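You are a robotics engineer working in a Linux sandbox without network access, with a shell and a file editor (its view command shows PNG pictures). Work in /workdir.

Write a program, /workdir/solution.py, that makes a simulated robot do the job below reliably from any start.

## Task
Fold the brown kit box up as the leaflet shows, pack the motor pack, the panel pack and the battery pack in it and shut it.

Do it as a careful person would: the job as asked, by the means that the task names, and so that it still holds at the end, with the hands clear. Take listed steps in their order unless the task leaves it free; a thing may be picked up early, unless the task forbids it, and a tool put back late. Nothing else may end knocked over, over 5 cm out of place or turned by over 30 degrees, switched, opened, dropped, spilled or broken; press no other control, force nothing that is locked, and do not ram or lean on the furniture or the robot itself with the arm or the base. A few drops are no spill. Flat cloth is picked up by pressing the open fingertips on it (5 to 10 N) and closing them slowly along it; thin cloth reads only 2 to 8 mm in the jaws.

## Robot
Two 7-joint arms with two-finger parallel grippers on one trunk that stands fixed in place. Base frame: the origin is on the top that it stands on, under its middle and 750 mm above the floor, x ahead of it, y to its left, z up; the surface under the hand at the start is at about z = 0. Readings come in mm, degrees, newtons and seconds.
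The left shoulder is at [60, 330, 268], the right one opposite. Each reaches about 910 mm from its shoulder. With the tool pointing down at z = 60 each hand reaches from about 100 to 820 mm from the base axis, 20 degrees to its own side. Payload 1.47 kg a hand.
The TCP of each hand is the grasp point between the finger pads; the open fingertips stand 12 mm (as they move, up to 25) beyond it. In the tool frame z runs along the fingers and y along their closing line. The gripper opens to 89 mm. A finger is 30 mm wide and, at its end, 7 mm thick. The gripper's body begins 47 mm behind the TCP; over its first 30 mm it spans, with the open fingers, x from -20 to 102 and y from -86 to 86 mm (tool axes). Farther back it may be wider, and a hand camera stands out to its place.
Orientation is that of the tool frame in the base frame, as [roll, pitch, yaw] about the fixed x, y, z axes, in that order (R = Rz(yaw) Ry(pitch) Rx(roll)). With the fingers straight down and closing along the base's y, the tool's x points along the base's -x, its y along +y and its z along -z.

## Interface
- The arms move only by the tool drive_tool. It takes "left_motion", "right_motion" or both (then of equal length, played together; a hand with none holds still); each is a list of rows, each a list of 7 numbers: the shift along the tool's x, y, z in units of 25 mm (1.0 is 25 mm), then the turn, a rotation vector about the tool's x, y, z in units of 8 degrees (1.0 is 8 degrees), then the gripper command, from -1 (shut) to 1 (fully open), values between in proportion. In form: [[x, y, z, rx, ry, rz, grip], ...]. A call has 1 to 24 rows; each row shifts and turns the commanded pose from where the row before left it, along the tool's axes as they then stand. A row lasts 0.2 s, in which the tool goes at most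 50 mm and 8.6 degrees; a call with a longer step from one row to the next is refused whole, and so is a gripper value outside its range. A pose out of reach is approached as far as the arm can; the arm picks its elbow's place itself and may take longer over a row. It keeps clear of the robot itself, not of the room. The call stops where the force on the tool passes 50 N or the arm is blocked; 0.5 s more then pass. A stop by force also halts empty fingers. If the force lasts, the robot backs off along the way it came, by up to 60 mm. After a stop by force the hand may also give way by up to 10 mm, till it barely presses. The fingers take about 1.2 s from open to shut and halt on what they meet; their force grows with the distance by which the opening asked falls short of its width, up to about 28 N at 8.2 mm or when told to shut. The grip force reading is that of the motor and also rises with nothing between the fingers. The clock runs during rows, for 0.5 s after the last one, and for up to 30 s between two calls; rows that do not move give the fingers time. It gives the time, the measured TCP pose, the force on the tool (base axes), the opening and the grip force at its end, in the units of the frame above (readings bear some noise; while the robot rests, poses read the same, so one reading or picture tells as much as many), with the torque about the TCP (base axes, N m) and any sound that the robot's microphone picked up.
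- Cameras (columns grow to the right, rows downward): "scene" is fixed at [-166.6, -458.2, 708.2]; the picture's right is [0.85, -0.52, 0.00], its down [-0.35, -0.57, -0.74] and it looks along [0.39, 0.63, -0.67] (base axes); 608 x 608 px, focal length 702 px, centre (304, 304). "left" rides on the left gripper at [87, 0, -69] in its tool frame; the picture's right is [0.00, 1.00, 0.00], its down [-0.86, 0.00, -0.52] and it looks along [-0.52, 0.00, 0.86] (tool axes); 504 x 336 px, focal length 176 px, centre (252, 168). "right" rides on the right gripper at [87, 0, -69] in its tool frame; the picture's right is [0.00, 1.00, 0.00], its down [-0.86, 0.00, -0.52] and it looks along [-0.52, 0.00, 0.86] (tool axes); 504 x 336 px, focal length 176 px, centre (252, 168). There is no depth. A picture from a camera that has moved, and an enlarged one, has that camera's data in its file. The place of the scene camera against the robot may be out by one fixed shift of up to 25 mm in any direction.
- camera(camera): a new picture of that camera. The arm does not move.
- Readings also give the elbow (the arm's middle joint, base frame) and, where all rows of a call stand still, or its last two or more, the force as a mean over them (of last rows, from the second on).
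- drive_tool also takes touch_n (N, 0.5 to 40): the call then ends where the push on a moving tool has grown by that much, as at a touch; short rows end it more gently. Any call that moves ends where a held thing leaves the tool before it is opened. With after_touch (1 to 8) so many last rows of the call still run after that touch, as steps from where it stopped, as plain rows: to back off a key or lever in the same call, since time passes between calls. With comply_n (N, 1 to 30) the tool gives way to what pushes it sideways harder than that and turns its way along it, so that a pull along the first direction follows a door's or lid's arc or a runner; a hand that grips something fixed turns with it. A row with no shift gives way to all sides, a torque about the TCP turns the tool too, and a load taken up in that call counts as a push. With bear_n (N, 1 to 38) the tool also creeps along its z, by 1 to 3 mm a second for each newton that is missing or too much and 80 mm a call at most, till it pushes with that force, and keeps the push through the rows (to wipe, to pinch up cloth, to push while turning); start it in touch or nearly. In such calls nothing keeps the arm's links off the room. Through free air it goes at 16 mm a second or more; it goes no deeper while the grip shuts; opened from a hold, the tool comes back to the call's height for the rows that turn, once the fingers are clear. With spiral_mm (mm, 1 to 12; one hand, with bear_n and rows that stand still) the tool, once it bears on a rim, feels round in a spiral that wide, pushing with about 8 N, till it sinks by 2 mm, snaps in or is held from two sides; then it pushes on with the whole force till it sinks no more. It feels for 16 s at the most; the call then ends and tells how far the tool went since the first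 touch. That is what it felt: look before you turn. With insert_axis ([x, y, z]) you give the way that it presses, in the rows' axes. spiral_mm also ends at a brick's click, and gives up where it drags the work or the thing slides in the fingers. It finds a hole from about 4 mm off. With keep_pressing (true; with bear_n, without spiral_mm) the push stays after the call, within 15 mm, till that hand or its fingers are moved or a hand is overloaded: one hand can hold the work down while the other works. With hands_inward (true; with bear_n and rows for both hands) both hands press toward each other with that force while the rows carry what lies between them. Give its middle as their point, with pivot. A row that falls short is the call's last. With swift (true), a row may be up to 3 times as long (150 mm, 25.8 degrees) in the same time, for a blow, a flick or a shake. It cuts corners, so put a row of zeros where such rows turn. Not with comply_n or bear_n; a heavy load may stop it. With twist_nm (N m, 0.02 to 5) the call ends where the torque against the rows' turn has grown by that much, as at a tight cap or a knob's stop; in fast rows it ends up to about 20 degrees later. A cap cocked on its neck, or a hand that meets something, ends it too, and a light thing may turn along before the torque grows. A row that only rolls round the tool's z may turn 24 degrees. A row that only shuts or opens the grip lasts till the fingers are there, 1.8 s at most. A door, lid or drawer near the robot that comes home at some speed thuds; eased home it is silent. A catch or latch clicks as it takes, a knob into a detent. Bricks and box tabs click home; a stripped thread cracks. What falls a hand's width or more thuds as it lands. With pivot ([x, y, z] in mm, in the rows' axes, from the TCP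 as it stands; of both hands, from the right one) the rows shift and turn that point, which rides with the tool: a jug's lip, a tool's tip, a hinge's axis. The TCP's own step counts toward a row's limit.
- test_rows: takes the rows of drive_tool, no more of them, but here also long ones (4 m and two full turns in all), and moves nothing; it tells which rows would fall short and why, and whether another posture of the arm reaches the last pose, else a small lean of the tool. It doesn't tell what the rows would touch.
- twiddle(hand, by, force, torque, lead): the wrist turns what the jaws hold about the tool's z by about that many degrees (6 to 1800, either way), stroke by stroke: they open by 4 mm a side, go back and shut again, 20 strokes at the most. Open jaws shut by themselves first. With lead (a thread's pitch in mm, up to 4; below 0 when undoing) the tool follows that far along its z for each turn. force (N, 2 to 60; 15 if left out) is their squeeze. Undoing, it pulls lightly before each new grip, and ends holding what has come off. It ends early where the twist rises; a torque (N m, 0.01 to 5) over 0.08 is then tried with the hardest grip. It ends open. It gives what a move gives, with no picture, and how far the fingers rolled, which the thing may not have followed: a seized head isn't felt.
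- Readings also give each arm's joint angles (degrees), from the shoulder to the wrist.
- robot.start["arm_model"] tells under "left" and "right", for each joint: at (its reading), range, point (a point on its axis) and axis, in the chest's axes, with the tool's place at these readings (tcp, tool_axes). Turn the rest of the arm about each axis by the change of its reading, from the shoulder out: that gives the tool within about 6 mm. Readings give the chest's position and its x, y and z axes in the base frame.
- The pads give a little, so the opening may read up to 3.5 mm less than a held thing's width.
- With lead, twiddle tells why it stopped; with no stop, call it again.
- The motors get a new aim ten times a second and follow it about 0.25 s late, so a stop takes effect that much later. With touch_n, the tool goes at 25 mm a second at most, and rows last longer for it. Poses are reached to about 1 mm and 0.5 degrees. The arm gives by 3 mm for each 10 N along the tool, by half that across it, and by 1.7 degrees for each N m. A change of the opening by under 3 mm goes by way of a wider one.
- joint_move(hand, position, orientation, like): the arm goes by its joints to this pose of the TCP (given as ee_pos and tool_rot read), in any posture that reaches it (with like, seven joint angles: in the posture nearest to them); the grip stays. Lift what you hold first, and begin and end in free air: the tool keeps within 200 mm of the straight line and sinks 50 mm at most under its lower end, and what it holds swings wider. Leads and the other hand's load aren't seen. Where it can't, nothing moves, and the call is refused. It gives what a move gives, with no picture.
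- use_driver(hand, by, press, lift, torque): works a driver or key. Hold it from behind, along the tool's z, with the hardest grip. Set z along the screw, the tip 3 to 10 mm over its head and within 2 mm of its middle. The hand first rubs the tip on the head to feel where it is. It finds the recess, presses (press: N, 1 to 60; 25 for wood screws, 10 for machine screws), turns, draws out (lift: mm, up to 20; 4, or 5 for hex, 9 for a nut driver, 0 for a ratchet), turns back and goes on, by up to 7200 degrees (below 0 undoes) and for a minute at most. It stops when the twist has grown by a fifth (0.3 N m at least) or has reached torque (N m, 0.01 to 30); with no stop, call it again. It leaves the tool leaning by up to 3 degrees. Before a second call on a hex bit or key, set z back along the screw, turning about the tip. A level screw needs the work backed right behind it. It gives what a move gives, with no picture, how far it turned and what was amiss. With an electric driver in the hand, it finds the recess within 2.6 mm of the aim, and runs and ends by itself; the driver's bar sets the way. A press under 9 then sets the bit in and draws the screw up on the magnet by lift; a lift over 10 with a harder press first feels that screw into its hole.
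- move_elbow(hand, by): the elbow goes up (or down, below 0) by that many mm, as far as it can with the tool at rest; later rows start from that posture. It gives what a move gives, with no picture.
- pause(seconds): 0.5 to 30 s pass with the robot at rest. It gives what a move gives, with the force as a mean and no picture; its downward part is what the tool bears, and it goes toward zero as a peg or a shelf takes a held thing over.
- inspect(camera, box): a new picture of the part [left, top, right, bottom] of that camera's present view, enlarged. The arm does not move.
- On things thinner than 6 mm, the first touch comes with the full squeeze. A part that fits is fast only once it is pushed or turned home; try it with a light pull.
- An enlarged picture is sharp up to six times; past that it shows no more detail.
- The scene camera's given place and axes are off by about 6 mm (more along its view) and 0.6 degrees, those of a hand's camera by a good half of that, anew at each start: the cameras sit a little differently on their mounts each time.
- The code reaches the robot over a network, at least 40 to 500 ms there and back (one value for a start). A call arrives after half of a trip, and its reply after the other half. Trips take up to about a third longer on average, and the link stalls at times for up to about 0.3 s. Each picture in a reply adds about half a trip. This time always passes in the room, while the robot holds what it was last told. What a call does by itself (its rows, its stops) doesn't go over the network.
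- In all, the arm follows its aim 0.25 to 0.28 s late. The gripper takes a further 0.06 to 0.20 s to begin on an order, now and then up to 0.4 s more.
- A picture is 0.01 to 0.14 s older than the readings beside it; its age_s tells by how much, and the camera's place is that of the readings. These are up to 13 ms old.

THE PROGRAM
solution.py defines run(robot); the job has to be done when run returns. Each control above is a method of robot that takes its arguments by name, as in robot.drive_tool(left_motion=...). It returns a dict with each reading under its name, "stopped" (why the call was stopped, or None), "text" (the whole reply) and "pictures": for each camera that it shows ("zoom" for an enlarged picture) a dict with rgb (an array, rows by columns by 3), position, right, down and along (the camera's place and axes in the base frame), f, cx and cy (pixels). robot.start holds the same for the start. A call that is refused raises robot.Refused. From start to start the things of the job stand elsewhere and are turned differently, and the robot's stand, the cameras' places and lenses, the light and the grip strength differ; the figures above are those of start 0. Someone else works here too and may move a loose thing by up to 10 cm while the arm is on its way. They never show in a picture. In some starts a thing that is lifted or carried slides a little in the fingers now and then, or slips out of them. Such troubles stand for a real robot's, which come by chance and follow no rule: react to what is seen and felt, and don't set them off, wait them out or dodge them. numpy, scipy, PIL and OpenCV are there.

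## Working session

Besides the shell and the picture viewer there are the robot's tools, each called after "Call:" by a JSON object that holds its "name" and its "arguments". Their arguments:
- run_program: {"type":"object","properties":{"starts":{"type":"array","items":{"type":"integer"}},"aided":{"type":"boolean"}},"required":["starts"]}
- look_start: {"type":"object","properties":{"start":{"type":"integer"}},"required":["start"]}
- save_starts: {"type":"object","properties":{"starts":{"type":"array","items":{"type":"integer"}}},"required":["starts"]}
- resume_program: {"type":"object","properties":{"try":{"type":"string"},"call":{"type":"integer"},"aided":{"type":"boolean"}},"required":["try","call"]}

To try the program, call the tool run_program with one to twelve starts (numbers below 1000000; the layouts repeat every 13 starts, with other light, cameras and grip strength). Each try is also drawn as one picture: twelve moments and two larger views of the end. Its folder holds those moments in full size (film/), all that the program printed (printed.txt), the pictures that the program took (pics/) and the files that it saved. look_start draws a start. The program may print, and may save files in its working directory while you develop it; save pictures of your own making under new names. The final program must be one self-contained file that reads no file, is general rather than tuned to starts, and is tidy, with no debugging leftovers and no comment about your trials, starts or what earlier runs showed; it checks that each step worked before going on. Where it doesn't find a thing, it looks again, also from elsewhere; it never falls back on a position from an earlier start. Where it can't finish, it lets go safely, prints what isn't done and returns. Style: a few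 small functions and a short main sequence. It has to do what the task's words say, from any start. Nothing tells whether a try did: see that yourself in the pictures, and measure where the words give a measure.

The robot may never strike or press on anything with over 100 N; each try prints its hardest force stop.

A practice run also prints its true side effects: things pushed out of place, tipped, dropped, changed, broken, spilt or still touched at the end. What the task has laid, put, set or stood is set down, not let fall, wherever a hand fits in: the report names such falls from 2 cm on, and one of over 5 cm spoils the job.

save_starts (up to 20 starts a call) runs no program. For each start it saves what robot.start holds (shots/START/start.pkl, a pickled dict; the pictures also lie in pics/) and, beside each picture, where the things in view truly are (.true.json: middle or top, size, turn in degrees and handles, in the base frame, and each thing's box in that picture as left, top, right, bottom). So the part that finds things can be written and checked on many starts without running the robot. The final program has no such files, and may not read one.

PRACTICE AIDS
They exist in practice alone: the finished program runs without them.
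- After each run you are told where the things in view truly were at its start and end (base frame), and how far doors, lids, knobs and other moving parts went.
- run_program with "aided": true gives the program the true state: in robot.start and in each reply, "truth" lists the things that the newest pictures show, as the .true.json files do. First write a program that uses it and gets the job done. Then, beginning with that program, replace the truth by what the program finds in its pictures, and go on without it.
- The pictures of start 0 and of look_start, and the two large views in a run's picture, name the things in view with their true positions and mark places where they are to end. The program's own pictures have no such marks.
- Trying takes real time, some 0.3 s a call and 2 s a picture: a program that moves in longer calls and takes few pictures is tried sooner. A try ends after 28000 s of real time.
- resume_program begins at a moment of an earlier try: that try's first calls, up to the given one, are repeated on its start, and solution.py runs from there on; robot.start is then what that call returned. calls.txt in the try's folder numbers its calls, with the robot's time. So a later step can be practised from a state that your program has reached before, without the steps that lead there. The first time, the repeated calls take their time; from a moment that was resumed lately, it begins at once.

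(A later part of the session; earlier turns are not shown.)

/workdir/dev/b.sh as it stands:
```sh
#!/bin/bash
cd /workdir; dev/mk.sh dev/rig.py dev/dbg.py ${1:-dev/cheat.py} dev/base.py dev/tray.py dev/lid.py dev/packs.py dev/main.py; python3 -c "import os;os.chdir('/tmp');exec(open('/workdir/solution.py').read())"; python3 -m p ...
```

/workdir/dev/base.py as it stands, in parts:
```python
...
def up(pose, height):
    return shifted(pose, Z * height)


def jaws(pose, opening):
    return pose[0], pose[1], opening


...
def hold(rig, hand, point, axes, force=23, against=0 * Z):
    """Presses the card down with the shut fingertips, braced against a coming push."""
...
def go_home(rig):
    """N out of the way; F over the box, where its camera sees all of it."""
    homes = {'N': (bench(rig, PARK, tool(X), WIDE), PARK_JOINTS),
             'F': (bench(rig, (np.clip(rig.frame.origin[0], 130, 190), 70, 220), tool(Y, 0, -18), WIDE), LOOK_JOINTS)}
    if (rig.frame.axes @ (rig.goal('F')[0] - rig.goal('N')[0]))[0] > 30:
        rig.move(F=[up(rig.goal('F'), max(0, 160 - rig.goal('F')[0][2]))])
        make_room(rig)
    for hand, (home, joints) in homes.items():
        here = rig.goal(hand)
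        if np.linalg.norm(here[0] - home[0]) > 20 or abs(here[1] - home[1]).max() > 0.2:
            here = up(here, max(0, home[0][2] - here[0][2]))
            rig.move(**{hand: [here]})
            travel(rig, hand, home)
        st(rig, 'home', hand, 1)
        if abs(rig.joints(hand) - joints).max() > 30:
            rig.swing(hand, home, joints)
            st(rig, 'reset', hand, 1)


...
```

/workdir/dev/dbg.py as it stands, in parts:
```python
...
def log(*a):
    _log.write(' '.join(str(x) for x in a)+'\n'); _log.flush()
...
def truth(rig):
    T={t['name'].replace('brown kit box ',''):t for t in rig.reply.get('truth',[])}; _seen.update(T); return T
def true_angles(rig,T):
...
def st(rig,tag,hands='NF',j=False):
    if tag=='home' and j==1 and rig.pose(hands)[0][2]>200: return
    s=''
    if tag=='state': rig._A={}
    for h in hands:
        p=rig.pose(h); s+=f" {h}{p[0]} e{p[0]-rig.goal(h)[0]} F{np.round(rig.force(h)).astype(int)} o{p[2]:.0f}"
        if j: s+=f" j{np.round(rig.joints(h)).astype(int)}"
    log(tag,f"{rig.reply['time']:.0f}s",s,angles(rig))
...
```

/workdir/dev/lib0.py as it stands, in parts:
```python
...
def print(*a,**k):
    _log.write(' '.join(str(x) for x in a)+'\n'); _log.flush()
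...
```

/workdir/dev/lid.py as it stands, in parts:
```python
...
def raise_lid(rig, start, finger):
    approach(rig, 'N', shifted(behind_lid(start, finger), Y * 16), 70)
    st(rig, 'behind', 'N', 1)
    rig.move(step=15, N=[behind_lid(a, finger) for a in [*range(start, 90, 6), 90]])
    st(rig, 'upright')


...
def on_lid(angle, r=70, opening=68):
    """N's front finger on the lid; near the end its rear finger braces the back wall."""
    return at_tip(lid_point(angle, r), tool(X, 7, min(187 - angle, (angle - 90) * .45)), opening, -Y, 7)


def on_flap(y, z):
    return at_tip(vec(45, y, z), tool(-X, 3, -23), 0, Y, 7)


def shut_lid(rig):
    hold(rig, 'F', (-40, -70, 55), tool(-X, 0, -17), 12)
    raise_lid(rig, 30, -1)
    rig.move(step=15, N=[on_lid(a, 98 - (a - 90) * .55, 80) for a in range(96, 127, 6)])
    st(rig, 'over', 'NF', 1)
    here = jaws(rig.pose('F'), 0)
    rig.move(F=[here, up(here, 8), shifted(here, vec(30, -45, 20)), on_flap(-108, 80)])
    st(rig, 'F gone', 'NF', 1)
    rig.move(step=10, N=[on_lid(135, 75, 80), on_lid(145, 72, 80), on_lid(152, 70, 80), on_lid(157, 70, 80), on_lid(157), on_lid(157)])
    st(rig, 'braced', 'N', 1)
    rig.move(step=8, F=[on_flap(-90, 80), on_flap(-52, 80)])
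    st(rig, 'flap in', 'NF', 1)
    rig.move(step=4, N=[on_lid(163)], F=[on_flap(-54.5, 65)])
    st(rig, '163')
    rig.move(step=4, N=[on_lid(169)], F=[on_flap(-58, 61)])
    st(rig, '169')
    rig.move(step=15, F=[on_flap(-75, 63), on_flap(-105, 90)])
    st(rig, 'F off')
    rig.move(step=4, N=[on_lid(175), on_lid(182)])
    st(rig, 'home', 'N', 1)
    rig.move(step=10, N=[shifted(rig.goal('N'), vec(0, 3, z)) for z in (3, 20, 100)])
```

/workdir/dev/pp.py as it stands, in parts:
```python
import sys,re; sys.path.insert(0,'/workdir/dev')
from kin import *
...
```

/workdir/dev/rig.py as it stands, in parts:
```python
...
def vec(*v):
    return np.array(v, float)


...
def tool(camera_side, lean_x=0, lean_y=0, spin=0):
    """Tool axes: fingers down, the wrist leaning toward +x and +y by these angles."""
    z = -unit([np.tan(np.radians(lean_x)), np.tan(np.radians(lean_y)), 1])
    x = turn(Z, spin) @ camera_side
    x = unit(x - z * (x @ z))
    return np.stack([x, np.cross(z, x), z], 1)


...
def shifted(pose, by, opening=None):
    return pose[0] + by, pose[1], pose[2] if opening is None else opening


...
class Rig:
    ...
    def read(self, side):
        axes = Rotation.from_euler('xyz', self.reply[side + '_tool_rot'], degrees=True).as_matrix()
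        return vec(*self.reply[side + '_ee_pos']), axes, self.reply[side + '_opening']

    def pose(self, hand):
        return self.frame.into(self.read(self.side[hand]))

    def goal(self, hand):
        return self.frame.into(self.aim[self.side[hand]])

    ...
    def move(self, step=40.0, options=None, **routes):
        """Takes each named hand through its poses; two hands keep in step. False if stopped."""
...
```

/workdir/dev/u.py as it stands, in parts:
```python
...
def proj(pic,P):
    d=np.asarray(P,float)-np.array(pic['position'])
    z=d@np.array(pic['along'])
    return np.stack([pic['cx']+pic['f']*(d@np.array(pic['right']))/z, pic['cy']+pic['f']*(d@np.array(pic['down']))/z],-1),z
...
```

```bash
cd /workdir; python3 - <<'E'
p='dev/lid.py'; s=open(p).read()
i=s.index('def shut_lid')
s=s[:i]+'''def shut_lid(rig):
    hold(rig, 'F', (40, -69, 55), tool(-X, 3, -25), 12)
    raise_lid(rig, 30, -1)
    rig.move(step=15, N=[on_lid(a, 98 - (a - 90) * .3, 80) for a in [*range(96, 148, 6), 148, 148]])
    st(rig, 'over', 'NF', 1)
    here = jaws(rig.pose('F'), 0)
    rig.move(F=[here, up(here, 5), on_flap(-90, 63), on_flap(-98, 80)])
    st(rig, 'F gone', 'NF', 1)
    rig.move(step=10, N=[on_lid(152, 74, 80), on_lid(157, 70, 80), on_lid(157), on_lid(157)])
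    st(rig, 'braced', 'N', 1)
    rig.move(step=8, F=[on_flap(-90, 80), on_flap(-53.5, 80)])
    st(rig, 'flap in', 'NF', 1)
    rig.move(step=4, N=[on_lid(163)], F=[on_flap(-56.5, 65)])
    st(rig, '163')
    rig.move(step=4, N=[on_lid(168)], F=[on_flap(-60, 61)])
    st(rig, '168')
    rig.move(step=15, F=[on_flap(-75, 63), on_flap(-105, 90)])
    st(rig, 'F off')
    rig.move(step=4, N=[on_lid(173), on_lid(178.5)])
    st(rig, 'home', 'N', 1)
    rig.move(step=10, N=[shifted(rig.goal('N'), vec(0, 3, z)) for z in (3, 20, 100)])
'''
open(p,'w').write(s)
p='dev/base.py'; s=open(p).read()
s=s.replace("here = up(here, max(0, home[0][2] - here[0][2]))","here = up(here, max(0, home[0][2] - 100 - here[0][2]))")
open(p,'w').write(s)
E
cat dev/u.py dev/m.py; python3 - <<'E'
import json
for l in open('/workdir/runs/059_start0/looks.jsonl'):
    d=json.loads(l); print(round(d['time']),d['tag'],d['by'][:3],list(d['pics']),d.get('panels',d.get('name','')))
E
cat runs/059_start0/pics/006_left.json
```

```text
import json, numpy as np, cv2, glob
from PIL import Image
def load(p):
    p=p[:-4] if p.endswith('.png') else p
    d=json.load(open(p+'.json')); d['rgb']=np.array(Image.open(p+'.png').convert('RGB')); return d
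def proj(pic,P):
    d=np.asarray(P,float)-np.array(pic['position'])
    z=d@np.array(pic['along'])
    return np.stack([pic['cx']+pic['f']*(d@np.array(pic['right']))/z, pic['cy']+pic['f']*(d@np.array(pic['down']))/z],-1),z
def plane(pic,o,ex,ey,w,h,res):
    u,v=np.meshgrid(np.arange(int(w/res))*res,np.arange(int(h/res))*res)
    P=np.array(o)+u[...,None]*np.array(ex)+v[...,None]*np.array(ey)
    uv,z=proj(pic,P); uv=(uv-0.5).astype(np.float32)
    H,W=pic['rgb'].shape[:2]
    ok=(z>0)&(uv[...,0]>=0)&(uv[...,0]<=W-1)&(uv[...,1]>=0)&(uv[...,1]<=H-1)
    return cv2.remap(pic['rgb'],uv[...,0],uv[...,1],cv2.INTER_CUBIC),ok
import sys,glob,os
from PIL import Image, ImageDraw
# montage: m.py [run] pattern cols size
run=sys.argv[1]
if run=='-': run=sorted(glob.glob('/workdir/runs/*'),key=os.path.getmtime)[-1]
else: run=glob.glob(f'/workdir/runs/{run}*')[0]
pat=sys.argv[2]; cols=int(sys.argv[3]); sz=int(sys.argv[4])
fs=sorted(glob.glob(f'{run}/{pat}'))
if len(sys.argv)>5: fs=eval('fs['+sys.argv[5]+']')
ims=[Image.open(f).convert('RGB') for f in fs]
h=int(sz*ims[0].height/ims[0].width)
W=Image.new('RGB',(sz*cols,h*((len(ims)+cols-1)//cols)))
for i,(f,m) in enumerate(zip(fs,ims)):
    k=min(sz/m.width,h/m.height); m=m.resize((int(m.width*k),int(m.height*k)),Image.LANCZOS); ImageDraw.Draw(m).text((3,3),os.path.basename(f),fill=(255,255,0)); W.paste(m,((i%cols)*sz,(i//cols)*h))
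W.save('/tmp/m.png'); print(run,len(fs))
10 locate ['find_blank', 'run', '<module>'] ['scene', 'left', 'right'] 
18 look ['look_round', 'find_blank', 'run'] ['left', 'right'] []
34 look ['look_round', 'bring', 'achieve'] ['left', 'right'] []
48 look ['look_round', 'bring', 'achieve'] ['left', 'right'] []
50 look ['survey', 'attempt', 'achieve'] ['right'] []
53 look ['survey', 'attempt', 'achieve'] ['right'] []
57 look ['survey', 'attempt', 'achieve'] ['right'] []
62 look ['survey', 'attempt', 'achieve'] ['left'] []
65 look ['survey', 'attempt', 'achieve'] ['left'] []
69 look ['survey', 'attempt', 'achieve'] ['left'] []
78 look ['look_round', 'achieve', 'run'] ['left', 'right'] []
112 look ['far_side', 'attempt', 'achieve'] ['left', 'right'] ['far side']
139 look ['look_round', 'achieve', 'run'] ['left', 'right'] ['far side', 'far front ear']
152 look ['look_round', 'bring', 'achieve'] ['left', 'right'] []
193 look ['near_side', 'attempt', 'achieve'] ['left', 'right'] ['near side']
213 look ['look_round', 'achieve', 'run'] ['left', 'right'] ['near side', 'near front ear']
224 look ['front_wall', 'attempt', 'achieve'] ['left', 'right'] []
252 look ['look_round', 'achieve', 'run'] ['left', 'right'] ['front wall']
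262 look ['roll_wall', 'attempt', 'achieve'] ['left', 'right'] []
277 look ['lock_tabs', 'roll_wall', 'attempt'] ['left', 'right'] []
308 look ['look_round', 'achieve', 'run'] ['left', 'right'] ['front wall', 'inner wall']
335 look ['look_round', 'bring', 'achieve'] ['left', 'right'] []
375 look ['back_ears', 'attempt', 'achieve'] ['left', 'right'] []
405 look ['look_round', 'achieve', 'run'] ['left', 'right'] ['near back ear', 'far back ear']
405 pack ['clear_the_way', 'attempt', 'achieve'] ['right'] motor pack
405 pack ['clear_the_way', 'attempt', 'achieve'] ['right'] panel pack
405 pack ['clear_the_way', 'attempt', 'achieve'] ['right'] battery pack
405 look ['look_round', 'achieve', 'run'] ['left', 'right'] []
433 look ['look_round', 'bring', 'achieve'] ['left', 'right'] []
484 look ['look_round', 'achieve', 'run'] ['left', 'right'] ['near wing']
531 look ['look_round', 'achieve', 'run'] ['left', 'right'] ['far wing']
568 look ['look_round', 'achieve', 'run'] ['left', 'right'] ['flap']
617 look ['look_round', 'achieve', 'run'] ['left', 'right'] ['back wall']
642 look ['look_round', 'bring', 'achieve'] ['left', 'right'] []
642 pack ['packed', 'pack_box', 'attempt'] ['right'] motor pack
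645 pack ['search_pack', 'move_pack', 'pack_box'] ['right'] motor pack
645 pack ['search_pack', 'move_pack', 'pack_box'] ['right'] motor pack
650 pack ['move_pack', 'pack_box', 'attempt'] ['right'] motor pack
651 pack ['move_pack', 'pack_box', 'attempt'] ['right'] motor pack
662 look ['move_pack', 'pack_box', 'attempt'] ['left', 'right'] []
667 pack ['packed', 'pack_box', 'attempt'] ['right'] motor pack
667 pack ['packed', 'pack_box', 'attempt'] ['right'] panel pack
667 pack ['search_pack', 'move_pack', 'pack_box'] ['right'] panel pack
672 pack ['move_pack', 'pack_box', 'attempt'] ['right'] panel pack
673 pack ['move_pack', 'pack_box', 'attempt'] ['right'] panel pack
683 look ['move_pack', 'pack_box', 'attempt'] ['left', 'right'] []
688 pack ['packed', 'pack_box', 'attempt'] ['right'] panel pack
688 pack ['packed', 'pack_box', 'attempt'] ['right'] battery pack
688 pack ['search_pack', 'move_pack', 'pack_box'] ['right'] battery pack
693 pack ['move_pack', 'pack_box', 'attempt'] ['right'] battery pack
694 pack ['move_pack', 'pack_box', 'attempt'] ['right'] battery pack
704 look ['move_pack', 'pack_box', 'attempt'] ['left', 'right'] []
709 pack ['packed', 'pack_box', 'attempt'] ['right'] battery pack
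714 look ['look_round', 'achieve', 'run'] ['left', 'right'] []
760 look ['look_round', 'achieve', 'run'] ['left', 'right'] ['back wall', 'lid']
786 look ['look_round', 'bring', 'achieve'] ['left', 'right'] []
835 look ['look_round', 'achieve', 'run'] ['left', 'right'] ['back wall', 'lid']
{"position": [376.4, 329.9, 411.0], "right": [0.0009, -1.0, 0.0011], "down": [-0.8555, -0.0002, 0.5179], "along": [-0.5179, -0.0014, -0.8555], "f": 175.7, "cx": 252.0, "cy": 168.0, "age_s": 0.091}
```

```bash
cd /workdir; cat > dev/data.py <<'E'
import json,glob,os,numpy as np
from PIL import Image
def load(p):
    d=json.load(open(p[:-4]+'.json')); d['rgb']=np.array(Image.open(p).convert('RGB')); d['file']=p
    for k in('position','right','down','along'): d[k]=np.array(d[k])
    return d
def looks(run):
    fs=[f for f in sorted(glob.glob(f'/workdir/runs/{run}/pics/*.png'),key=lambda f:int(os.path.basename(f).split('_')[0])) if not os.path.basename(f).startswith('000')]
    out=[];i=0
    for l in open(f'/workdir/runs/{run}/looks.jsonl'):
        d=json.loads(l); P={}
        for cam,pos in d['pics'].items():
            if i>=len(fs): return out
            assert fs[i].endswith(cam+'.png'),(fs[i],cam)
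            P[cam]=fs[i]; i+=1
        d['files']=P; out.append(d)
    return out
def sheet(ims,cols,path='/tmp/m.png',scale=1):
    h=max(i.shape[0] for i in ims); w=max(i.shape[1] for i in ims)
    S=np.zeros((h*((len(ims)+cols-1)//cols),w*cols,3),np.uint8)
    for k,i in enumerate(ims): S[k//cols*h:k//cols*h+i.shape[0],k%cols*w:k%cols*w+i.shape[1]]=i
    I=Image.fromarray(S)
    if scale!=1: I=I.resize((int(I.width*scale),int(I.height*scale)),Image.LANCZOS)
    I.save(path)
E
python3 - <<'E'
import sys; sys.path.insert(0,'/workdir/dev')
from data import *
import cv2
for r in sorted(glob.glob('/workdir/runs/05[679]*')):
    r=os.path.basename(r); print(r,len(looks(r)),sum(1 for _ in open(f'/workdir/runs/{r}/looks.jsonl')),end=' | ')
L=looks('059_start0')
ims=[]
for k in (1,10,12,13,15,17,20,21,23,28,31,32,33,53,56):
    if k<len(L):
        im=load(L[k]['files']['right'])['rgb'].copy(); cv2.putText(im,str(k),(5,20),0,.6,(255,255,0),1); ims.append(im)
sheet(ims,4)
E
```

```text
056_start0 27 27 | 056_start10 32 32 | 056_start2 30 30 | 057_start0 61 61 | 057_start10 65 65 | 057_start12 16 16 | 057_start4 63 63 | 057_start6 66 66 | 057_start7 60 60 | 059_start0 57 57 | 059_start11 58 58 | 059_start12 60 60 | 059_start2 60 60 | 059_start5 59 59 | 059_start9 59 59 | 
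```

View /tmp/m.png

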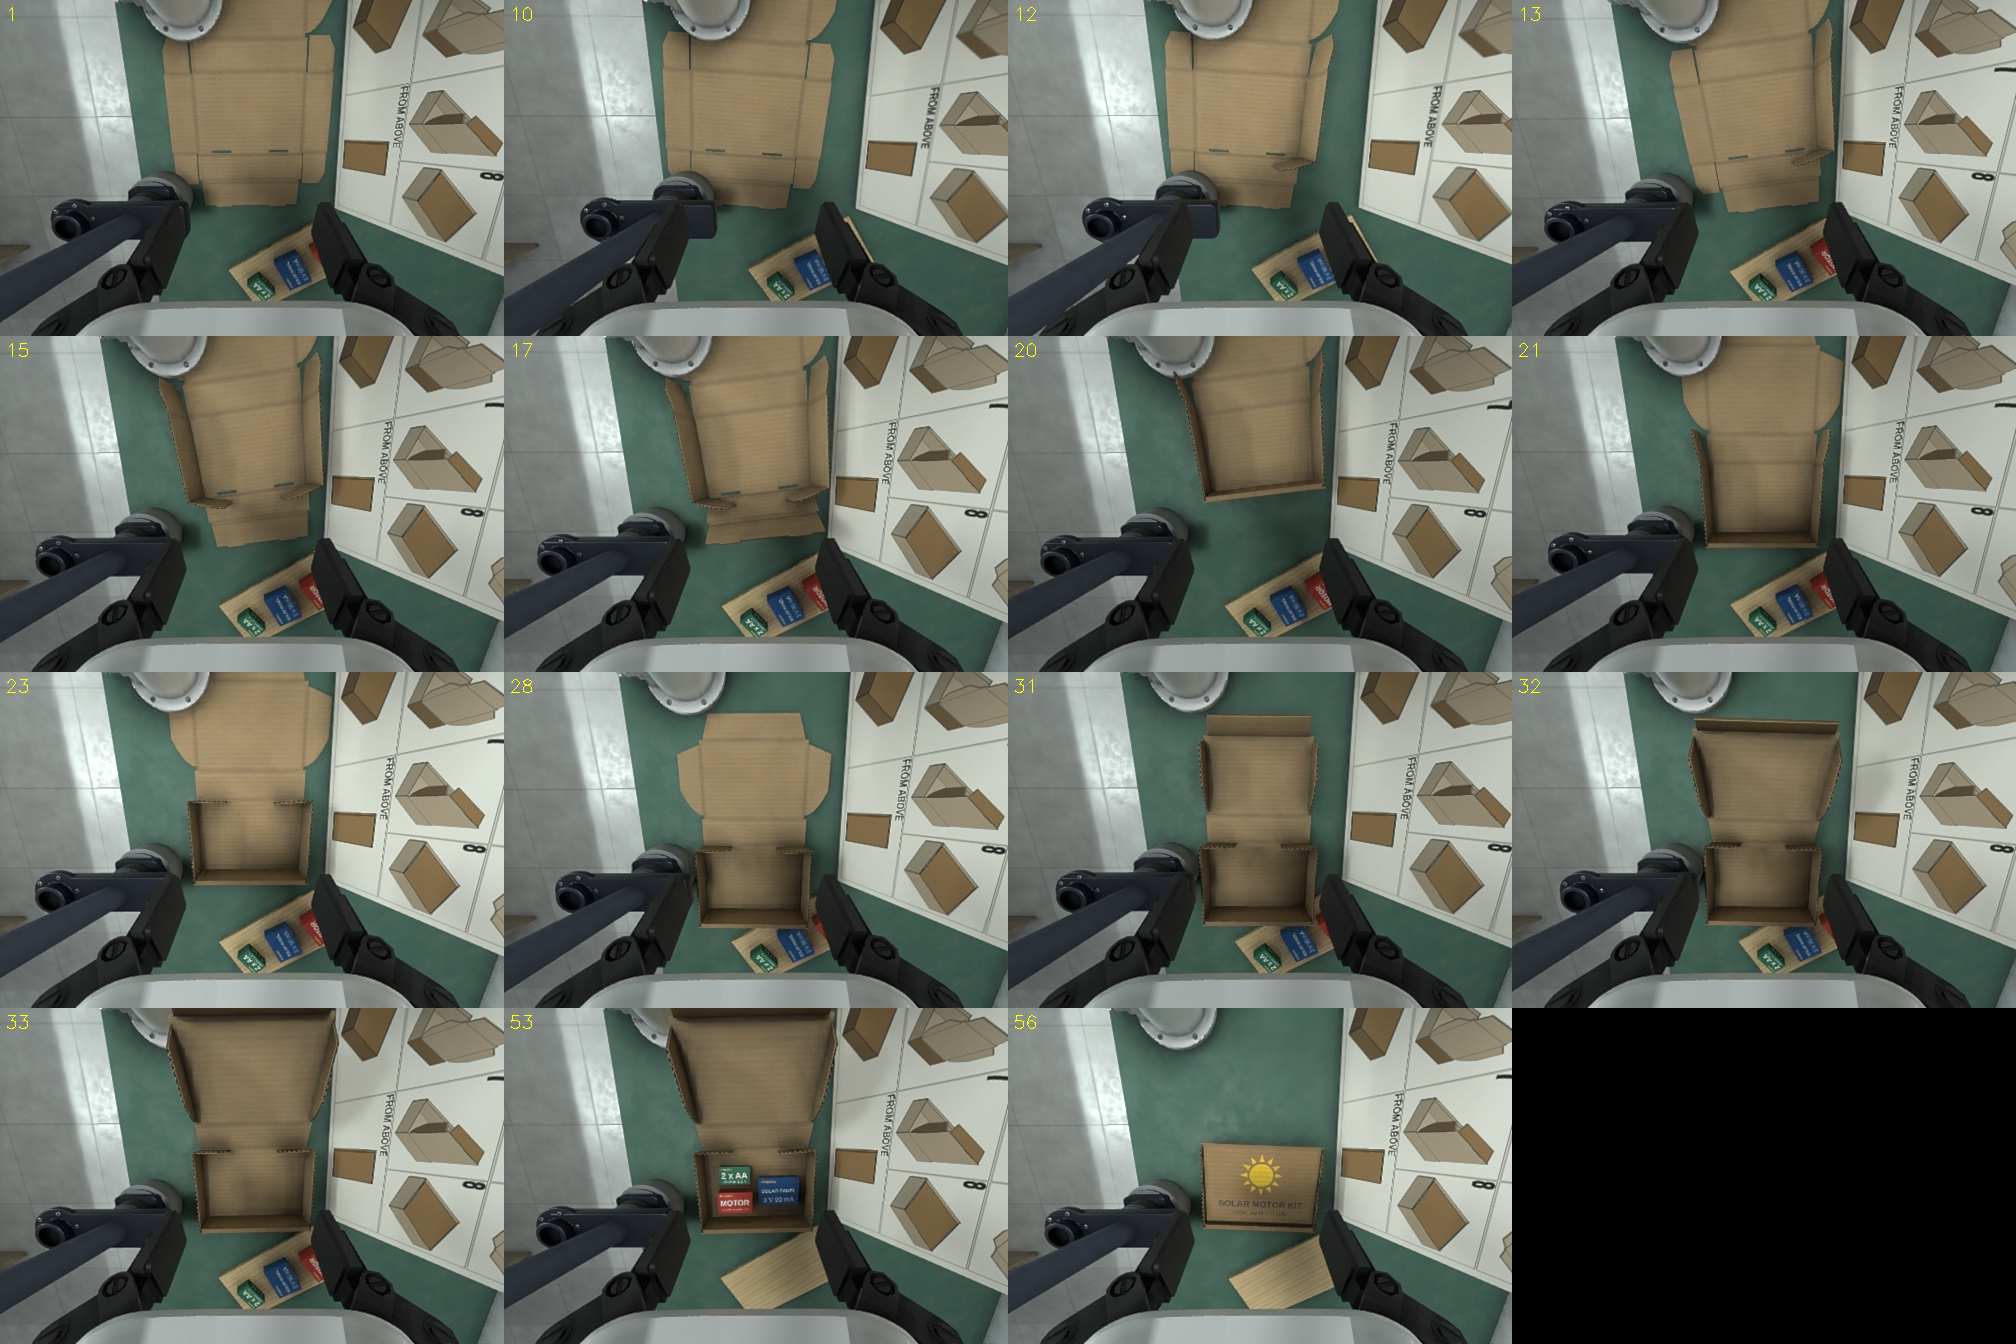

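```bash
cd /workdir; python3 - <<'E'
import sys; sys.path.insert(0,'/workdir/dev')
from data import *
import cv2,collections
D=collections.defaultdict(list)
for r in sorted(glob.glob('/workdir/runs/05[79]*')):
    r=os.path.basename(r); L=looks(r); prev=None; pp={}
    for d in L:
        t=d['truth']['brown kit box']; cur=np.array([*t['centre'][:2],t['yaw']]); m=d['mirror']
        if d['tag']=='look' and d['by'][0] not in('look_round','survey') and prev is not None:
            e=cur-prev; e[2]=(e[2]+180)%360-180; D[d['by'][0]].append(tuple(int(v) for v in e*[1,m,m]))
        prev=cur
        for n in('motor pack','panel pack','battery pack'):
            if n in d['truth']:
                c=np.array(d['truth'][n]['centre'])
                if n in pp and 12<np.linalg.norm(c-pp[n]) and d.get('name')!=n and 'move_pack' not in d['by']: print(r,round(d['time']),n,pp[n],c,d['by'][:2])
                pp[n]=c
for k,v in D.items(): print(k,collections.Counter(v).most_common(9))
L=looks('059_start9')
ims=[]
for k,d in enumerate(L):
    if d['tag']=='look' and d['by'][0]=='look_round' and d['panels'] and len(ims)<9:
        im=load(d['files']['right'])['rgb'].copy(); cv2.putText(im,f"{k} {d['panels'][0]}",(5,20),0,.6,(255,255,0),1); ims.append(im)
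for c in('left','right'): ims.append(load(L[0]['files'][c])['rgb'])
ims.append(cv2.resize(load(L[0]['files']['scene'])['rgb'],(336,336)))
sheet(ims,4)
E
```

```text
057_start0 839 motor pack [150.  17.  17.] [150.  31.  17.] ['look_round', 'achieve']
057_start0 839 panel pack [230.  40.  12.] [229.  60.  12.] ['look_round', 'achieve']
057_start0 839 battery pack [151.  73.  13.] [147.  91.  13.] ['look_round', 'achieve']
057_start0 863 motor pack [150.  31.  17.] [146.  10.  17.] ['look_round', 'bring']
057_start0 863 panel pack [229.  60.  12.] [233.  33.  12.] ['look_round', 'bring']
057_start0 863 battery pack [147.  91.  13.] [146.  69.  13.] ['look_round', 'bring']
057_start0 887 motor pack [146.  10.  17.] [142.  -5.  17.] ['shut_lid', 'attempt']
057_start0 887 panel pack [233.  33.  12.] [231.   9.  12.] ['shut_lid', 'attempt']
057_start0 887 battery pack [146.  69.  13.] [148.  54.  13.] ['shut_lid', 'attempt']
057_start0 911 motor pack [142.  -5.  17.] [ 128. -111.   17.] ['look_round', 'achieve']
057_start0 911 panel pack [231.   9.  12.] [ 218. -101.   12.] ['look_round', 'achieve']
057_start0 911 battery pack [148.  54.  13.] [137. -53.  13.] ['look_round', 'achieve']
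057_start10 398 motor pack [257. 324.  79.] [257. 326.  14.] ['clear_the_way', 'attempt']
057_start10 794 panel pack [235. -39.  12.] [235. -53.  12.] ['look_round', 'achieve']
057_start10 794 battery pack [153. -78.  13.] [152. -91.  13.] ['look_round', 'achieve']
057_start10 818 motor pack [153. -31.  17.] [145. -10.  17.] ['look_round', 'bring']
057_start10 818 panel pack [235. -53.  12.] [219. -28.  12.] ['look_round', 'bring']
057_start10 818 battery pack [152. -91.  13.] [145. -70.  13.] ['look_round', 'bring']
057_start10 843 motor pack [145. -10.  17.] [140.   9.  17.] ['shut_lid', 'attempt']
057_start10 843 panel pack [219. -28.  12.] [216.   0.  12.] ['shut_lid', 'attempt']
057_start10 843 battery pack [145. -70.  13.] [147. -51.  13.] ['shut_lid', 'attempt']
057_start10 878 motor pack [140.   9.  17.] [123. 153.  17.] ['look_round', 'achieve']
057_start10 878 panel pack [216.   0.  12.] [199. 147.  12.] ['look_round', 'achieve']
057_start10 878 battery pack [147. -51.  13.] [131.  92.  13.] ['look_round', 'achieve']
057_start4 831 motor pack [145.  24.  17.] [143.  42.  17.] ['look_round', 'achieve']
057_start4 831 panel pack [228.  39.  12.] [226.  63.  12.] ['look_round', 'achieve']
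057_start4 831 battery pack [148.  75.  13.] [143.  96.  13.] ['look_round', 'achieve']
057_start4 856 motor pack [143.  42.  17.] [142.  16.  17.] ['look_round', 'bring']
057_start4 856 panel pack [226.  63.  12.] [219.  30.  12.] ['look_round', 'bring']
057_start4 856 battery pack [143.  96.  13.] [145.  70.  13.] ['look_round', 'bring']
057_start4 882 motor pack [142.  16.  17.] [138.   0.  17.] ['shut_lid', 'attempt']
057_start4 882 panel pack [219.  30.  12.] [216.   1.  12.] ['shut_lid', 'attempt']
057_start4 882 battery pack [145.  70.  13.] [151.  53.  13.] ['shut_lid', 'attempt']
057_start4 910 motor pack [138.   0.  17.] [ 104. -162.   17.] ['look_round', 'achieve']
057_start4 910 panel pack [216.   1.  12.] [ 184. -157.   12.] ['look_round', 'achieve']
057_start4 910 battery pack [151.  53.  13.] [ 117. -101.   13.] ['look_round', 'achieve']
057_start6 941 motor pack [146. -16.  17.] [145. -28.  17.] ['look_round', 'achieve']
057_start6 941 battery pack [145. -69.  13.] [145. -82.  13.] ['look_round', 'achieve']
057_start6 966 panel pack [230. -48.  12.] [221. -33.  12.] ['look_round', 'bring']
057_start6 991 motor pack [145. -16.  17.] [142.  -3.  17.] ['shut_lid', 'attempt']
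057_start6 991 panel pack [221. -33.  12.] [220.  -9.  12.] ['shut_lid', 'attempt']
057_start6 991 battery pack [145. -70.  13.] [149. -56.  13.] ['shut_lid', 'attempt']
057_start6 1023 motor pack [142.  -3.  17.] [107. 137.  17.] ['look_round', 'achieve']
057_start6 1023 panel pack [220.  -9.  12.] [186. 141.  12.] ['look_round', 'achieve']
057_start6 1023 battery pack [149. -56.  13.] [120.  88.  13.] ['look_round', 'achieve']
057_start7 764 panel pack [230. -42.  12.] [230. -55.  12.] ['look_round', 'achieve']
057_start7 788 motor pack [148. -34.  17.] [146. -17.  17.] ['look_round', 'bring']
057_start7 788 panel pack [230. -55.  12.] [220. -30.  12.] ['look_round', 'bring']
057_start7 788 battery pack [145. -88.  13.] [145. -71.  13.] ['look_round', 'bring']
057_start7 811 motor pack [146. -17.  17.] [139.   7.  17.] ['shut_lid', 'attempt']
057_start7 811 panel pack [220. -30.  12.] [214.   5.  12.] ['shut_lid', 'attempt']
057_start7 811 battery pack [145. -71.  13.] [146. -47.  13.] ['shut_lid', 'attempt']
057_start7 843 motor pack [139.   7.  17.] [ 94. 137.  17.] ['look_round', 'achieve']
057_start7 843 panel pack [214.   5.  12.] [169. 147.  12.] ['look_round', 'achieve']
057_start7 843 battery pack [146. -47.  13.] [112.  83.  13.] ['look_round', 'achieve']
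059_start0 760 motor pack [154.  11.  17.] [144. -12.  17.] ['look_round', 'achieve']
059_start0 760 panel pack [234.  31.  12.] [226.  -9.  12.] ['look_round', 'achieve']
059_start0 760 battery pack [154.  60.  13.] [153.  37.  13.] ['look_round', 'achieve']
059_start0 786 motor pack [144. -12.  17.] [150.  17.  17.] ['look_round', 'bring']
059_start0 786 panel pack [226.  -9.  12.] [222.  32.  12.] ['look_round', 'bring']
059_start0 786 battery pack [153.  37.  13.] [150.  66.  13.] ['look_round', 'bring']
059_start11 732 motor pack [145.  15.  17.] [121. -33.  17.] ['look_round', 'achieve']
059_start11 732 panel pack [226.  40.  12.] [207. -32.  12.] ['look_round', 'achieve']
059_start11 732 battery pack [144.  71.  13.] [136.  22.  13.] ['look_round', 'achieve']
059_start11 758 motor pack [121. -33.  17.] [145.   8.  17.] ['look_round', 'bring']
059_start11 758 panel pack [207. -32.  12.] [221.  29.  12.] ['look_round', 'bring']
059_start11 758 battery pack [136.  22.  13.] [144.  67.  13.] ['look_round', 'bring']
059_start11 804 motor pack [145.   8.  17.] [140.  -5.  17.] ['look_round', 'achieve']
059_start11 804 panel pack [221.  29.  12.] [218.   5.  12.] ['look_round', 'achieve']
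059_start11 804 battery pack [144.  67.  13.] [146.  54.  13.] ['look_round', 'achieve']
059_start11 828 motor pack [140.  -5.  17.] [145.  13.  17.] ['look_round', 'bring']
059_start11 828 panel pack [218.   5.  12.] [219.  33.  12.] ['look_round', 'bring']
059_start11 828 battery pack [146.  54.  13.] [144.  72.  13.] ['look_round', 'bring']
059_start12 820 motor pack [145.  12.  17.] [108. -50.  17.] ['look_round', 'achieve']
059_start12 820 panel pack [225.  37.  12.] [192. -63.  12.] ['look_round', 'achieve']
059_start12 820 battery pack [146.  68.  13.] [135.   0.  13.] ['look_round', 'achieve']
059_start12 846 motor pack [108. -50.  17.] [146.  11.  17.] ['look_round', 'bring']
059_start12 846 panel pack [192. -63.  12.] [219.  36.  12.] ['look_round', 'bring']
059_start12 846 battery pack [135.   0.  13.] [147.  68.  13.] ['look_round', 'bring']
059_start12 896 motor pack [146.  11.  17.] [108. -51.  17.] ['look_round', 'achieve']
059_start12 896 panel pack [219.  36.  12.] [186. -60.  12.] ['look_round', 'achieve']
059_start12 896 battery pack [147.  68.  13.] [135.   0.  13.] ['look_round', 'achieve']
059_start12 923 motor pack [108. -51.  17.] [145.  13.  17.] ['look_round', 'bring']
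059_start12 923 panel pack [186. -60.  12.] [214.  39.  12.] ['look_round', 'bring']
059_start12 923 battery pack [135.   0.  13.] [148.  71.  13.] ['look_round', 'bring']
059_start12 969 motor pack [145.  13.  17.] [113. -47.  17.] ['look_round', 'achieve']
059_start12 969 panel pack [214.  39.  12.] [187. -51.  12.] ['look_round', 'achieve']
059_start12 969 battery pack [148.  71.  13.] [139.   5.  13.] ['look_round', 'achieve']
059_start2 763 motor pack [144.  13.  17.] [108. -47.  17.] ['look_round', 'achieve']
059_start2 763 panel pack [227.  37.  12.] [194. -65.  12.] ['look_round', 'achieve']
059_start2 763 battery pack [144.  69.  13.] [136.   3.  13.] ['look_round', 'achieve']
059_start2 788 motor pack [108. -47.  17.] [144.   9.  17.] ['look_round', 'bring']
059_start2 788 panel pack [194. -65.  12.] [220.  32.  12.] ['look_round', 'bring']
059_start2 788 battery pack [136.   3.  13.] [145.  66.  13.] ['look_round', 'bring']
059_start2 833 motor pack [144.   9.  17.] [107. -50.  17.] ['look_round', 'achieve']
059_start2 833 panel pack [220.  32.  12.] [186. -63.  12.] ['look_round', 'achieve']
059_start2 833 battery pack [145.  66.  13.] [134.   0.  13.] ['look_round', 'achieve']
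059_start2 859 motor pack [107. -50.  17.] [141.  11.  17.] ['look_round', 'bring']
059_start2 859 panel pack [186. -63.  12.] [216.  35.  12.] ['look_round', 'bring']
059_start2 859 battery pack [134.   0.  13.] [142.  68.  13.] ['look_round', 'bring']
059_start2 903 motor pack [141.  11.  17.] [106. -46.  17.] ['look_round', 'achieve']
059_start2 903 panel pack [216.  35.  12.] [184. -59.  12.] ['look_round', 'achieve']
059_start2 903 battery pack [142.  68.  13.] [134.   5.  13.] ['look_round', 'achieve']
059_start5 724 motor pack [145.  19.  17.] [113. -39.  17.] ['look_round', 'achieve']
059_start5 724 panel pack [224.  39.  12.] [194. -51.  12.] ['look_round', 'achieve']
059_start5 724 battery pack [147.  68.  13.] [134.   6.  13.] ['look_round', 'achieve']
059_start5 749 motor pack [113. -39.  17.] [145.  18.  17.] ['look_round', 'bring']
059_start5 749 panel pack [194. -51.  12.] [220.  36.  12.] ['look_round', 'bring']
059_start5 749 battery pack [134.   6.  13.] [147.  68.  13.] ['look_round', 'bring']
059_start5 796 motor pack [145.  18.  17.] [109. -37.  17.] ['look_round', 'achieve']
059_start5 796 panel pack [220.  36.  12.] [184. -52.  12.] ['look_round', 'achieve']
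059_start5 796 battery pack [147.  68.  13.] [133.   8.  13.] ['look_round', 'achieve']
059_start5 820 motor pack [109. -37.  17.] [142.  18.  17.] ['look_round', 'bring']
059_start5 820 panel pack [184. -52.  12.] [215.  36.  12.] ['look_round', 'bring']
059_start5 820 battery pack [133.   8.  13.] [145.  69.  13.] ['look_round', 'bring']
059_start5 866 panel pack [215.  36.  12.] [215.  23.  12.] ['look_round', 'achieve']
059_start9 779 motor pack [145. -12.  17.] [113.  40.  17.] ['look_round', 'achieve']
059_start9 779 panel pack [224. -37.  12.] [196.  45.  12.] ['look_round', 'achieve']
059_start9 779 battery pack [145. -67.  13.] [133. -12.  13.] ['look_round', 'achieve']
059_start9 805 motor pack [113.  40.  17.] [152. -13.  17.] ['look_round', 'bring']
059_start9 805 panel pack [196.  45.  12.] [223. -37.  12.] ['look_round', 'bring']
059_start9 805 battery pack [133. -12.  13.] [152. -69.  13.] ['look_round', 'bring']
059_start9 850 motor pack [152. -13.  17.] [117.  47.  17.] ['look_round', 'achieve']
059_start9 850 panel pack [223. -37.  12.] [193.  49.  12.] ['look_round', 'achieve']
059_start9 850 battery pack [152. -69.  13.] [137.  -6.  13.] ['look_round', 'achieve']
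059_start9 877 motor pack [117.  47.  17.] [146. -13.  17.] ['look_round', 'bring']
059_start9 877 panel pack [193.  49.  12.] [217. -37.  12.] ['look_round', 'bring']
059_start9 877 battery pack [137.  -6.  13.] [147. -70.  13.] ['look_round', 'bring']
059_start9 924 motor pack [146. -13.  17.] [114.  44.  17.] ['look_round', 'achieve']
059_start9 924 panel pack [217. -37.  12.] [188.  48.  12.] ['look_round', 'achieve']
059_start9 924 battery pack [147. -70.  13.] [136.  -9.  13.] ['look_round', 'achieve']
far_side [((1, -1, 0), 3), ((0, 0, 0), 2), ((0, -1, 0), 2), ((1, 0, 0), 1), ((1, -3, 0), 1), ((1, -1, 1), 1), ((1, -2, 0), 1), ((2, 0, 0), 1)]
near_side [((0, -1, 0), 4), ((1, -2, 0), 2), ((-1, -1, 0), 2), ((1, 0, 0), 2), ((-1, 0, 0), 1)]
front_wall [((1, -2, 0), 4), ((2, -3, 0), 3), ((3, -3, 0), 1), ((1, -4, 0), 1), ((2, -1, 0), 1), ((2, -5, 0), 1)]
roll_wall [((0, -1, 0), 5), ((-1, 1, 0), 2), ((-2, 0, 0), 1), ((1, 0, 0), 1), ((-4, 0, 0), 1), ((2, 0, 0), 1)]
lock_tabs [((0, 5, -1), 4), ((0, 4, -1), 2), ((-1, 5, -1), 1), ((0, 7, -1), 1), ((0, 8, -2), 1), ((-1, 6, -1), 1), ((0, 6, -1), 1)]
back_ears [((0, -1, 0), 2), ((-1, 0, 0), 2), ((0, 0, 0), 2), ((0, 1, 0), 1), ((1, -2, 0), 1), ((0, -2, 0), 1), ((-1, -1, 0), 1), ((-2, 1, 0), 1)]
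move_pack [((0, 0, 0), 34)]
shut_lid [((1, 0, 0), 2), ((0, 0, 0), 2), ((1, -1, 0), 2), ((0, -19, -6), 1), ((0, 1, 0), 1), ((1, -1, -1), 1), ((-1, -23, -7), 1), ((0, -23, -11), 1), ((0, -1, 0), 1)]
```

View /tmp/m.png

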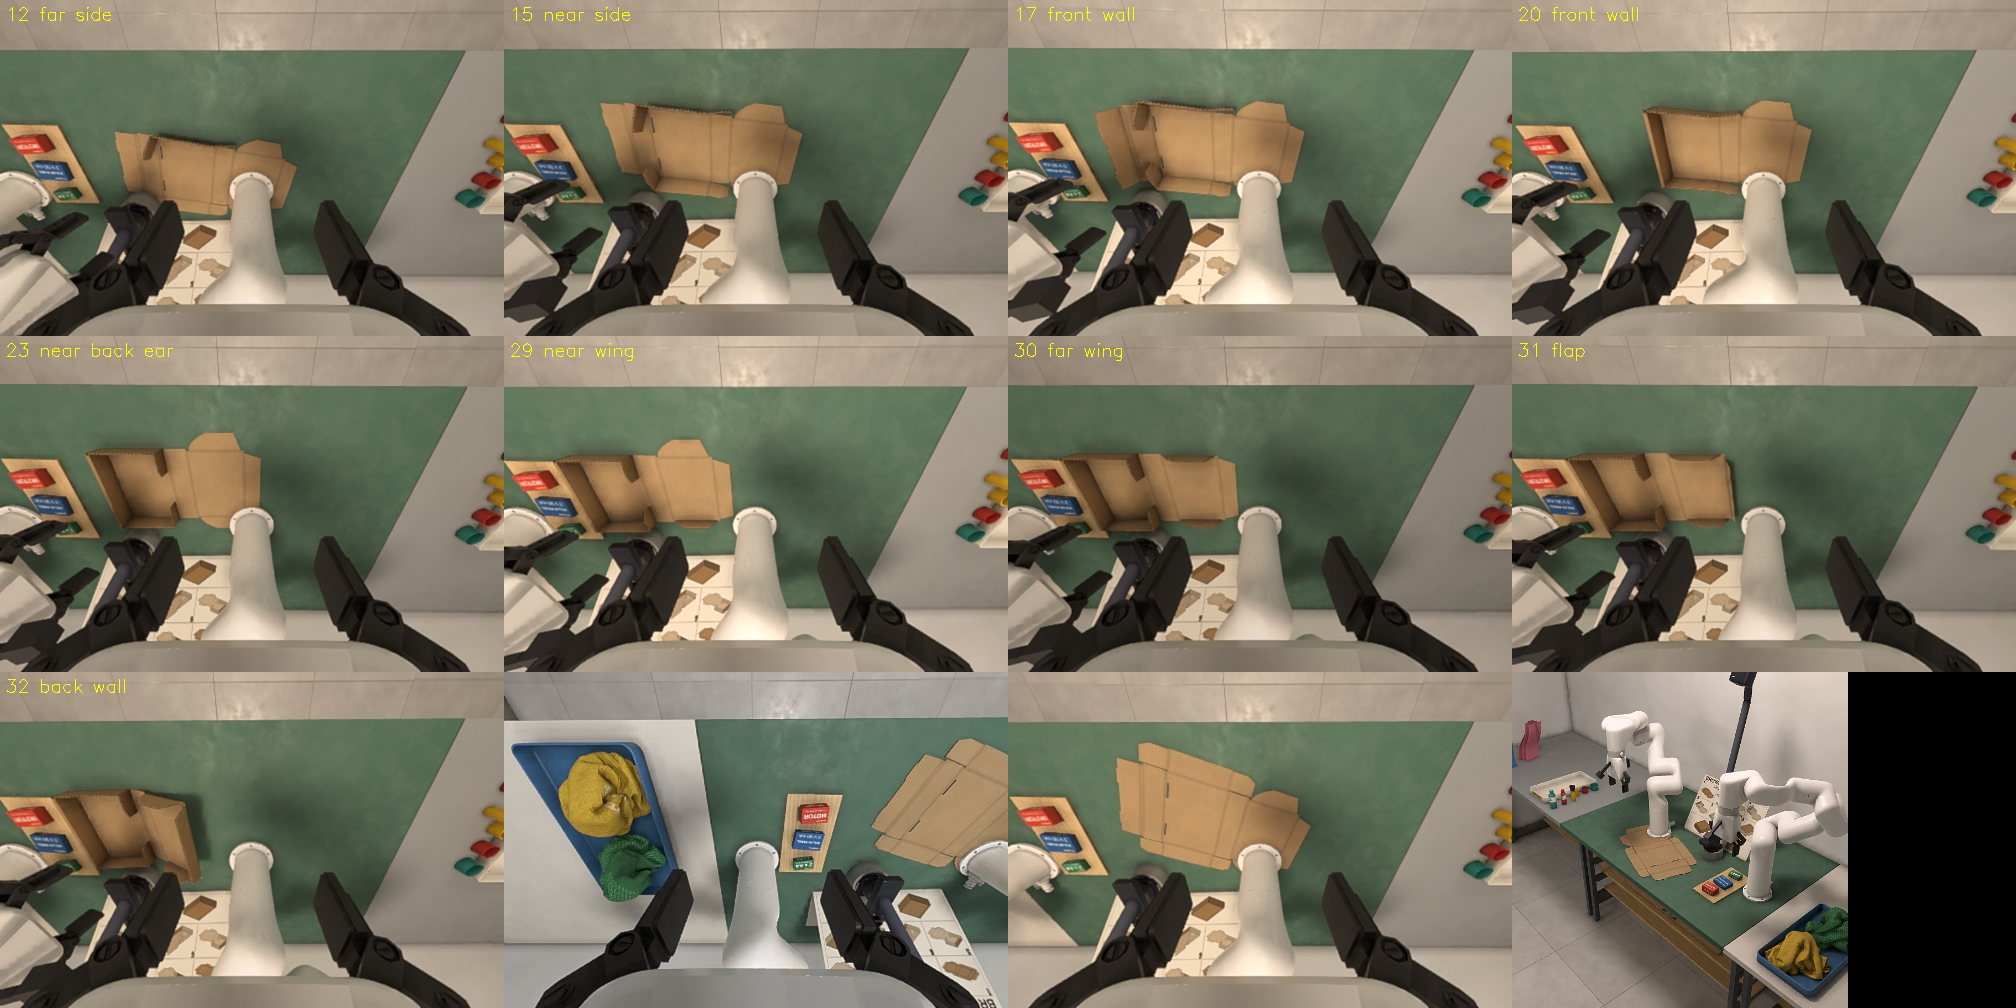

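```bash
cd /workdir; ls shots | tr '\n' ' '; python3 - <<'E'
import sys; sys.path.insert(0,'/workdir/dev')
from data import *
from u import proj
import cv2
np.set_printoptions(precision=2,suppress=True,linewidth=200)
def ch(c): c=np.asarray(c,float); return np.log(c[[0,2]]/c[1])
print()
for r in sorted(glob.glob('/workdir/runs/05[79]*')):
    r=os.path.basename(r); L=looks(r)
    if r=='057_start0' or r=='057_start12': continue
    for cam in('left','right'):
        rows=[]
        for d in L:
            if d['by'][0]=='look_round' and cam in d['files'] and len(rows)<12:
                p=load(d['files'][cam]); im=p['rgb'].astype(float)
                w=np.median(im[318:334,200:304].reshape(-1,3),0)
                u,z=proj(p,d['truth']['brown kit box']['centre']); u=u.astype(int)
                if not(3<u[0]<500 and 3<u[1]<330): continue
                c=np.median(im[u[1]-3:u[1]+4,u[0]-3:u[0]+4].reshape(-1,3),0)
                a=np.log((im[...,0]+1)/(im[...,1]+1))-ch(w)[0]
                g=np.median(im[(a<-.25)&(im[...,1]>40)&(im[...,2]<im[...,1]*1.1)],0)
                rows.append([*ch(w),w[1],*ch(c),c[1],*ch(g),g[1]])
        R=np.array(rows); M=np.median(R,0); print(r[4:],cam[0],'white',M[:3],'card',M[3:6],'green',M[6:],'rel',M[3:5]-M[:2],M[6:8]-M[:2],'sd',(R[:,3]-R[:,0]).std().round(2))
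E
```

```text
0 1 10 11 12 2 3 4 5 6 7 8 9 
start10 l white [  0.02  -0.01 171.  ] card [  0.21  -0.3  126.5 ] green [-0.28 -0.14 96.5 ] rel [ 0.18 -0.29] [-0.31 -0.13] sd 0.01
start10 r white [  0.01  -0.04 101.  ] card [  0.18  -0.33 128.  ] green [-0.31 -0.17 86.5 ] rel [ 0.17 -0.29] [-0.32 -0.13] sd 0.01
start4 l white [ -0.09  -0.01 137.  ] card [  0.1   -0.26 140.  ] green [-0.38 -0.11 99.5 ] rel [ 0.19 -0.25] [-0.28 -0.1 ] sd 0.01
start4 r white [ -0.03  -0.07 120.  ] card [  0.15  -0.3  136.5 ] green [-0.34 -0.14 98.5 ] rel [ 0.18 -0.23] [-0.31 -0.08] sd 0.02
start6 l white [ -0.01  -0.09 112.  ] card [  0.15  -0.31 114.  ] green [-0.34 -0.15 92.  ] rel [ 0.17 -0.22] [-0.33 -0.07] sd 0.01
start6 r white [  0.    -0.04 100.5 ] card [  0.16  -0.32 130.5 ] green [ -0.32  -0.15 104.5 ] rel [ 0.16 -0.28] [-0.32 -0.12] sd 0.01
start7 l white [ -0.03   0.05 153.  ] card [  0.16  -0.22 125.  ] green [-0.34 -0.07 91.  ] rel [ 0.18 -0.27] [-0.31 -0.12] sd 0.01
start7 r white [ -0.03   0.05 118.5 ] card [  0.16  -0.23 135.5 ] green [-0.33 -0.06 96.  ] rel [ 0.19 -0.28] [-0.3  -0.11] sd 0.01
start0 l white [ -0.09   0.03 139.  ] card [  0.11  -0.25 123.5 ] green [-0.39 -0.09 85.5 ] rel [ 0.21 -0.28] [-0.3  -0.12] sd 0.01
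start0 r white [ -0.05  -0.01 164.  ] card [  0.14  -0.3  129.  ] green [-0.36 -0.14 86.  ] rel [ 0.19 -0.29] [-0.32 -0.13] sd 0.0
start11 l white [  0.    -0.02 163.  ] card [  0.19  -0.3  155.5 ] green [-0.28 -0.15 94.5 ] rel [ 0.19 -0.28] [-0.28 -0.13] sd 0.01
start11 r white [  0.03  -0.04 172.5 ] card [  0.21  -0.34 145.  ] green [ -0.26  -0.18 102.5 ] rel [ 0.18 -0.3 ] [-0.29 -0.13] sd 0.01
start12 l white [ -0.01   0.   254.  ] card [  0.09  -0.22 154.  ] green [ -0.36  -0.08 127.  ] rel [ 0.1  -0.22] [-0.35 -0.08] sd 0.01
start12 r white [-0.39 -0.07 94.5 ] card [  0.07  -0.22 163.5 ] green [nan nan nan] rel [ 0.47 -0.15] [nan nan] sd 0.1
start2 l white [ -0.04  -0.04 163.5 ] card [  0.15  -0.34 149.  ] green [ -0.31  -0.18 111.  ] rel [ 0.19 -0.3 ] [-0.27 -0.14] sd 0.01
start2 r white [ -0.02  -0.05 127.  ] card [  0.19  -0.34 115.  ] green [-0.31 -0.18 88.  ] rel [ 0.2  -0.29] [-0.3  -0.14] sd 0.0
start5 l white [ -0.   0. 255.] card [  0.11  -0.33 173.5 ] green [ -0.37  -0.18 109.  ] rel [ 0.12 -0.33] [-0.36 -0.18] sd 0.0
start5 r white [  0.01  -0.14 117.5 ] card [  0.16  -0.35 141.  ] green [-0.31 -0.19 91.5 ] rel [ 0.14 -0.21] [-0.32 -0.06] sd 0.01
start9 l white [  0.03  -0.03 176.  ] card [  0.2   -0.32 134.  ] green [ -0.26  -0.17 108.5 ] rel [ 0.18 -0.29] [-0.29 -0.14] sd 0.01
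start9 r white [  0.09  -0.14 127.  ] card [  0.27  -0.41 142.  ] green [ -0.21  -0.27 108.5 ] rel [ 0.18 -0.28] [-0.3  -0.13] sd 0.01
numpy/_core/fromnumeric.py:3860: RuntimeWarning: Mean of empty slice.
  return _methods._mean(a, axis=axis, dtype=dtype,
numpy/_core/_methods.py:136: RuntimeWarning: invalid value encountered in divide
  ret = um.true_divide(
```

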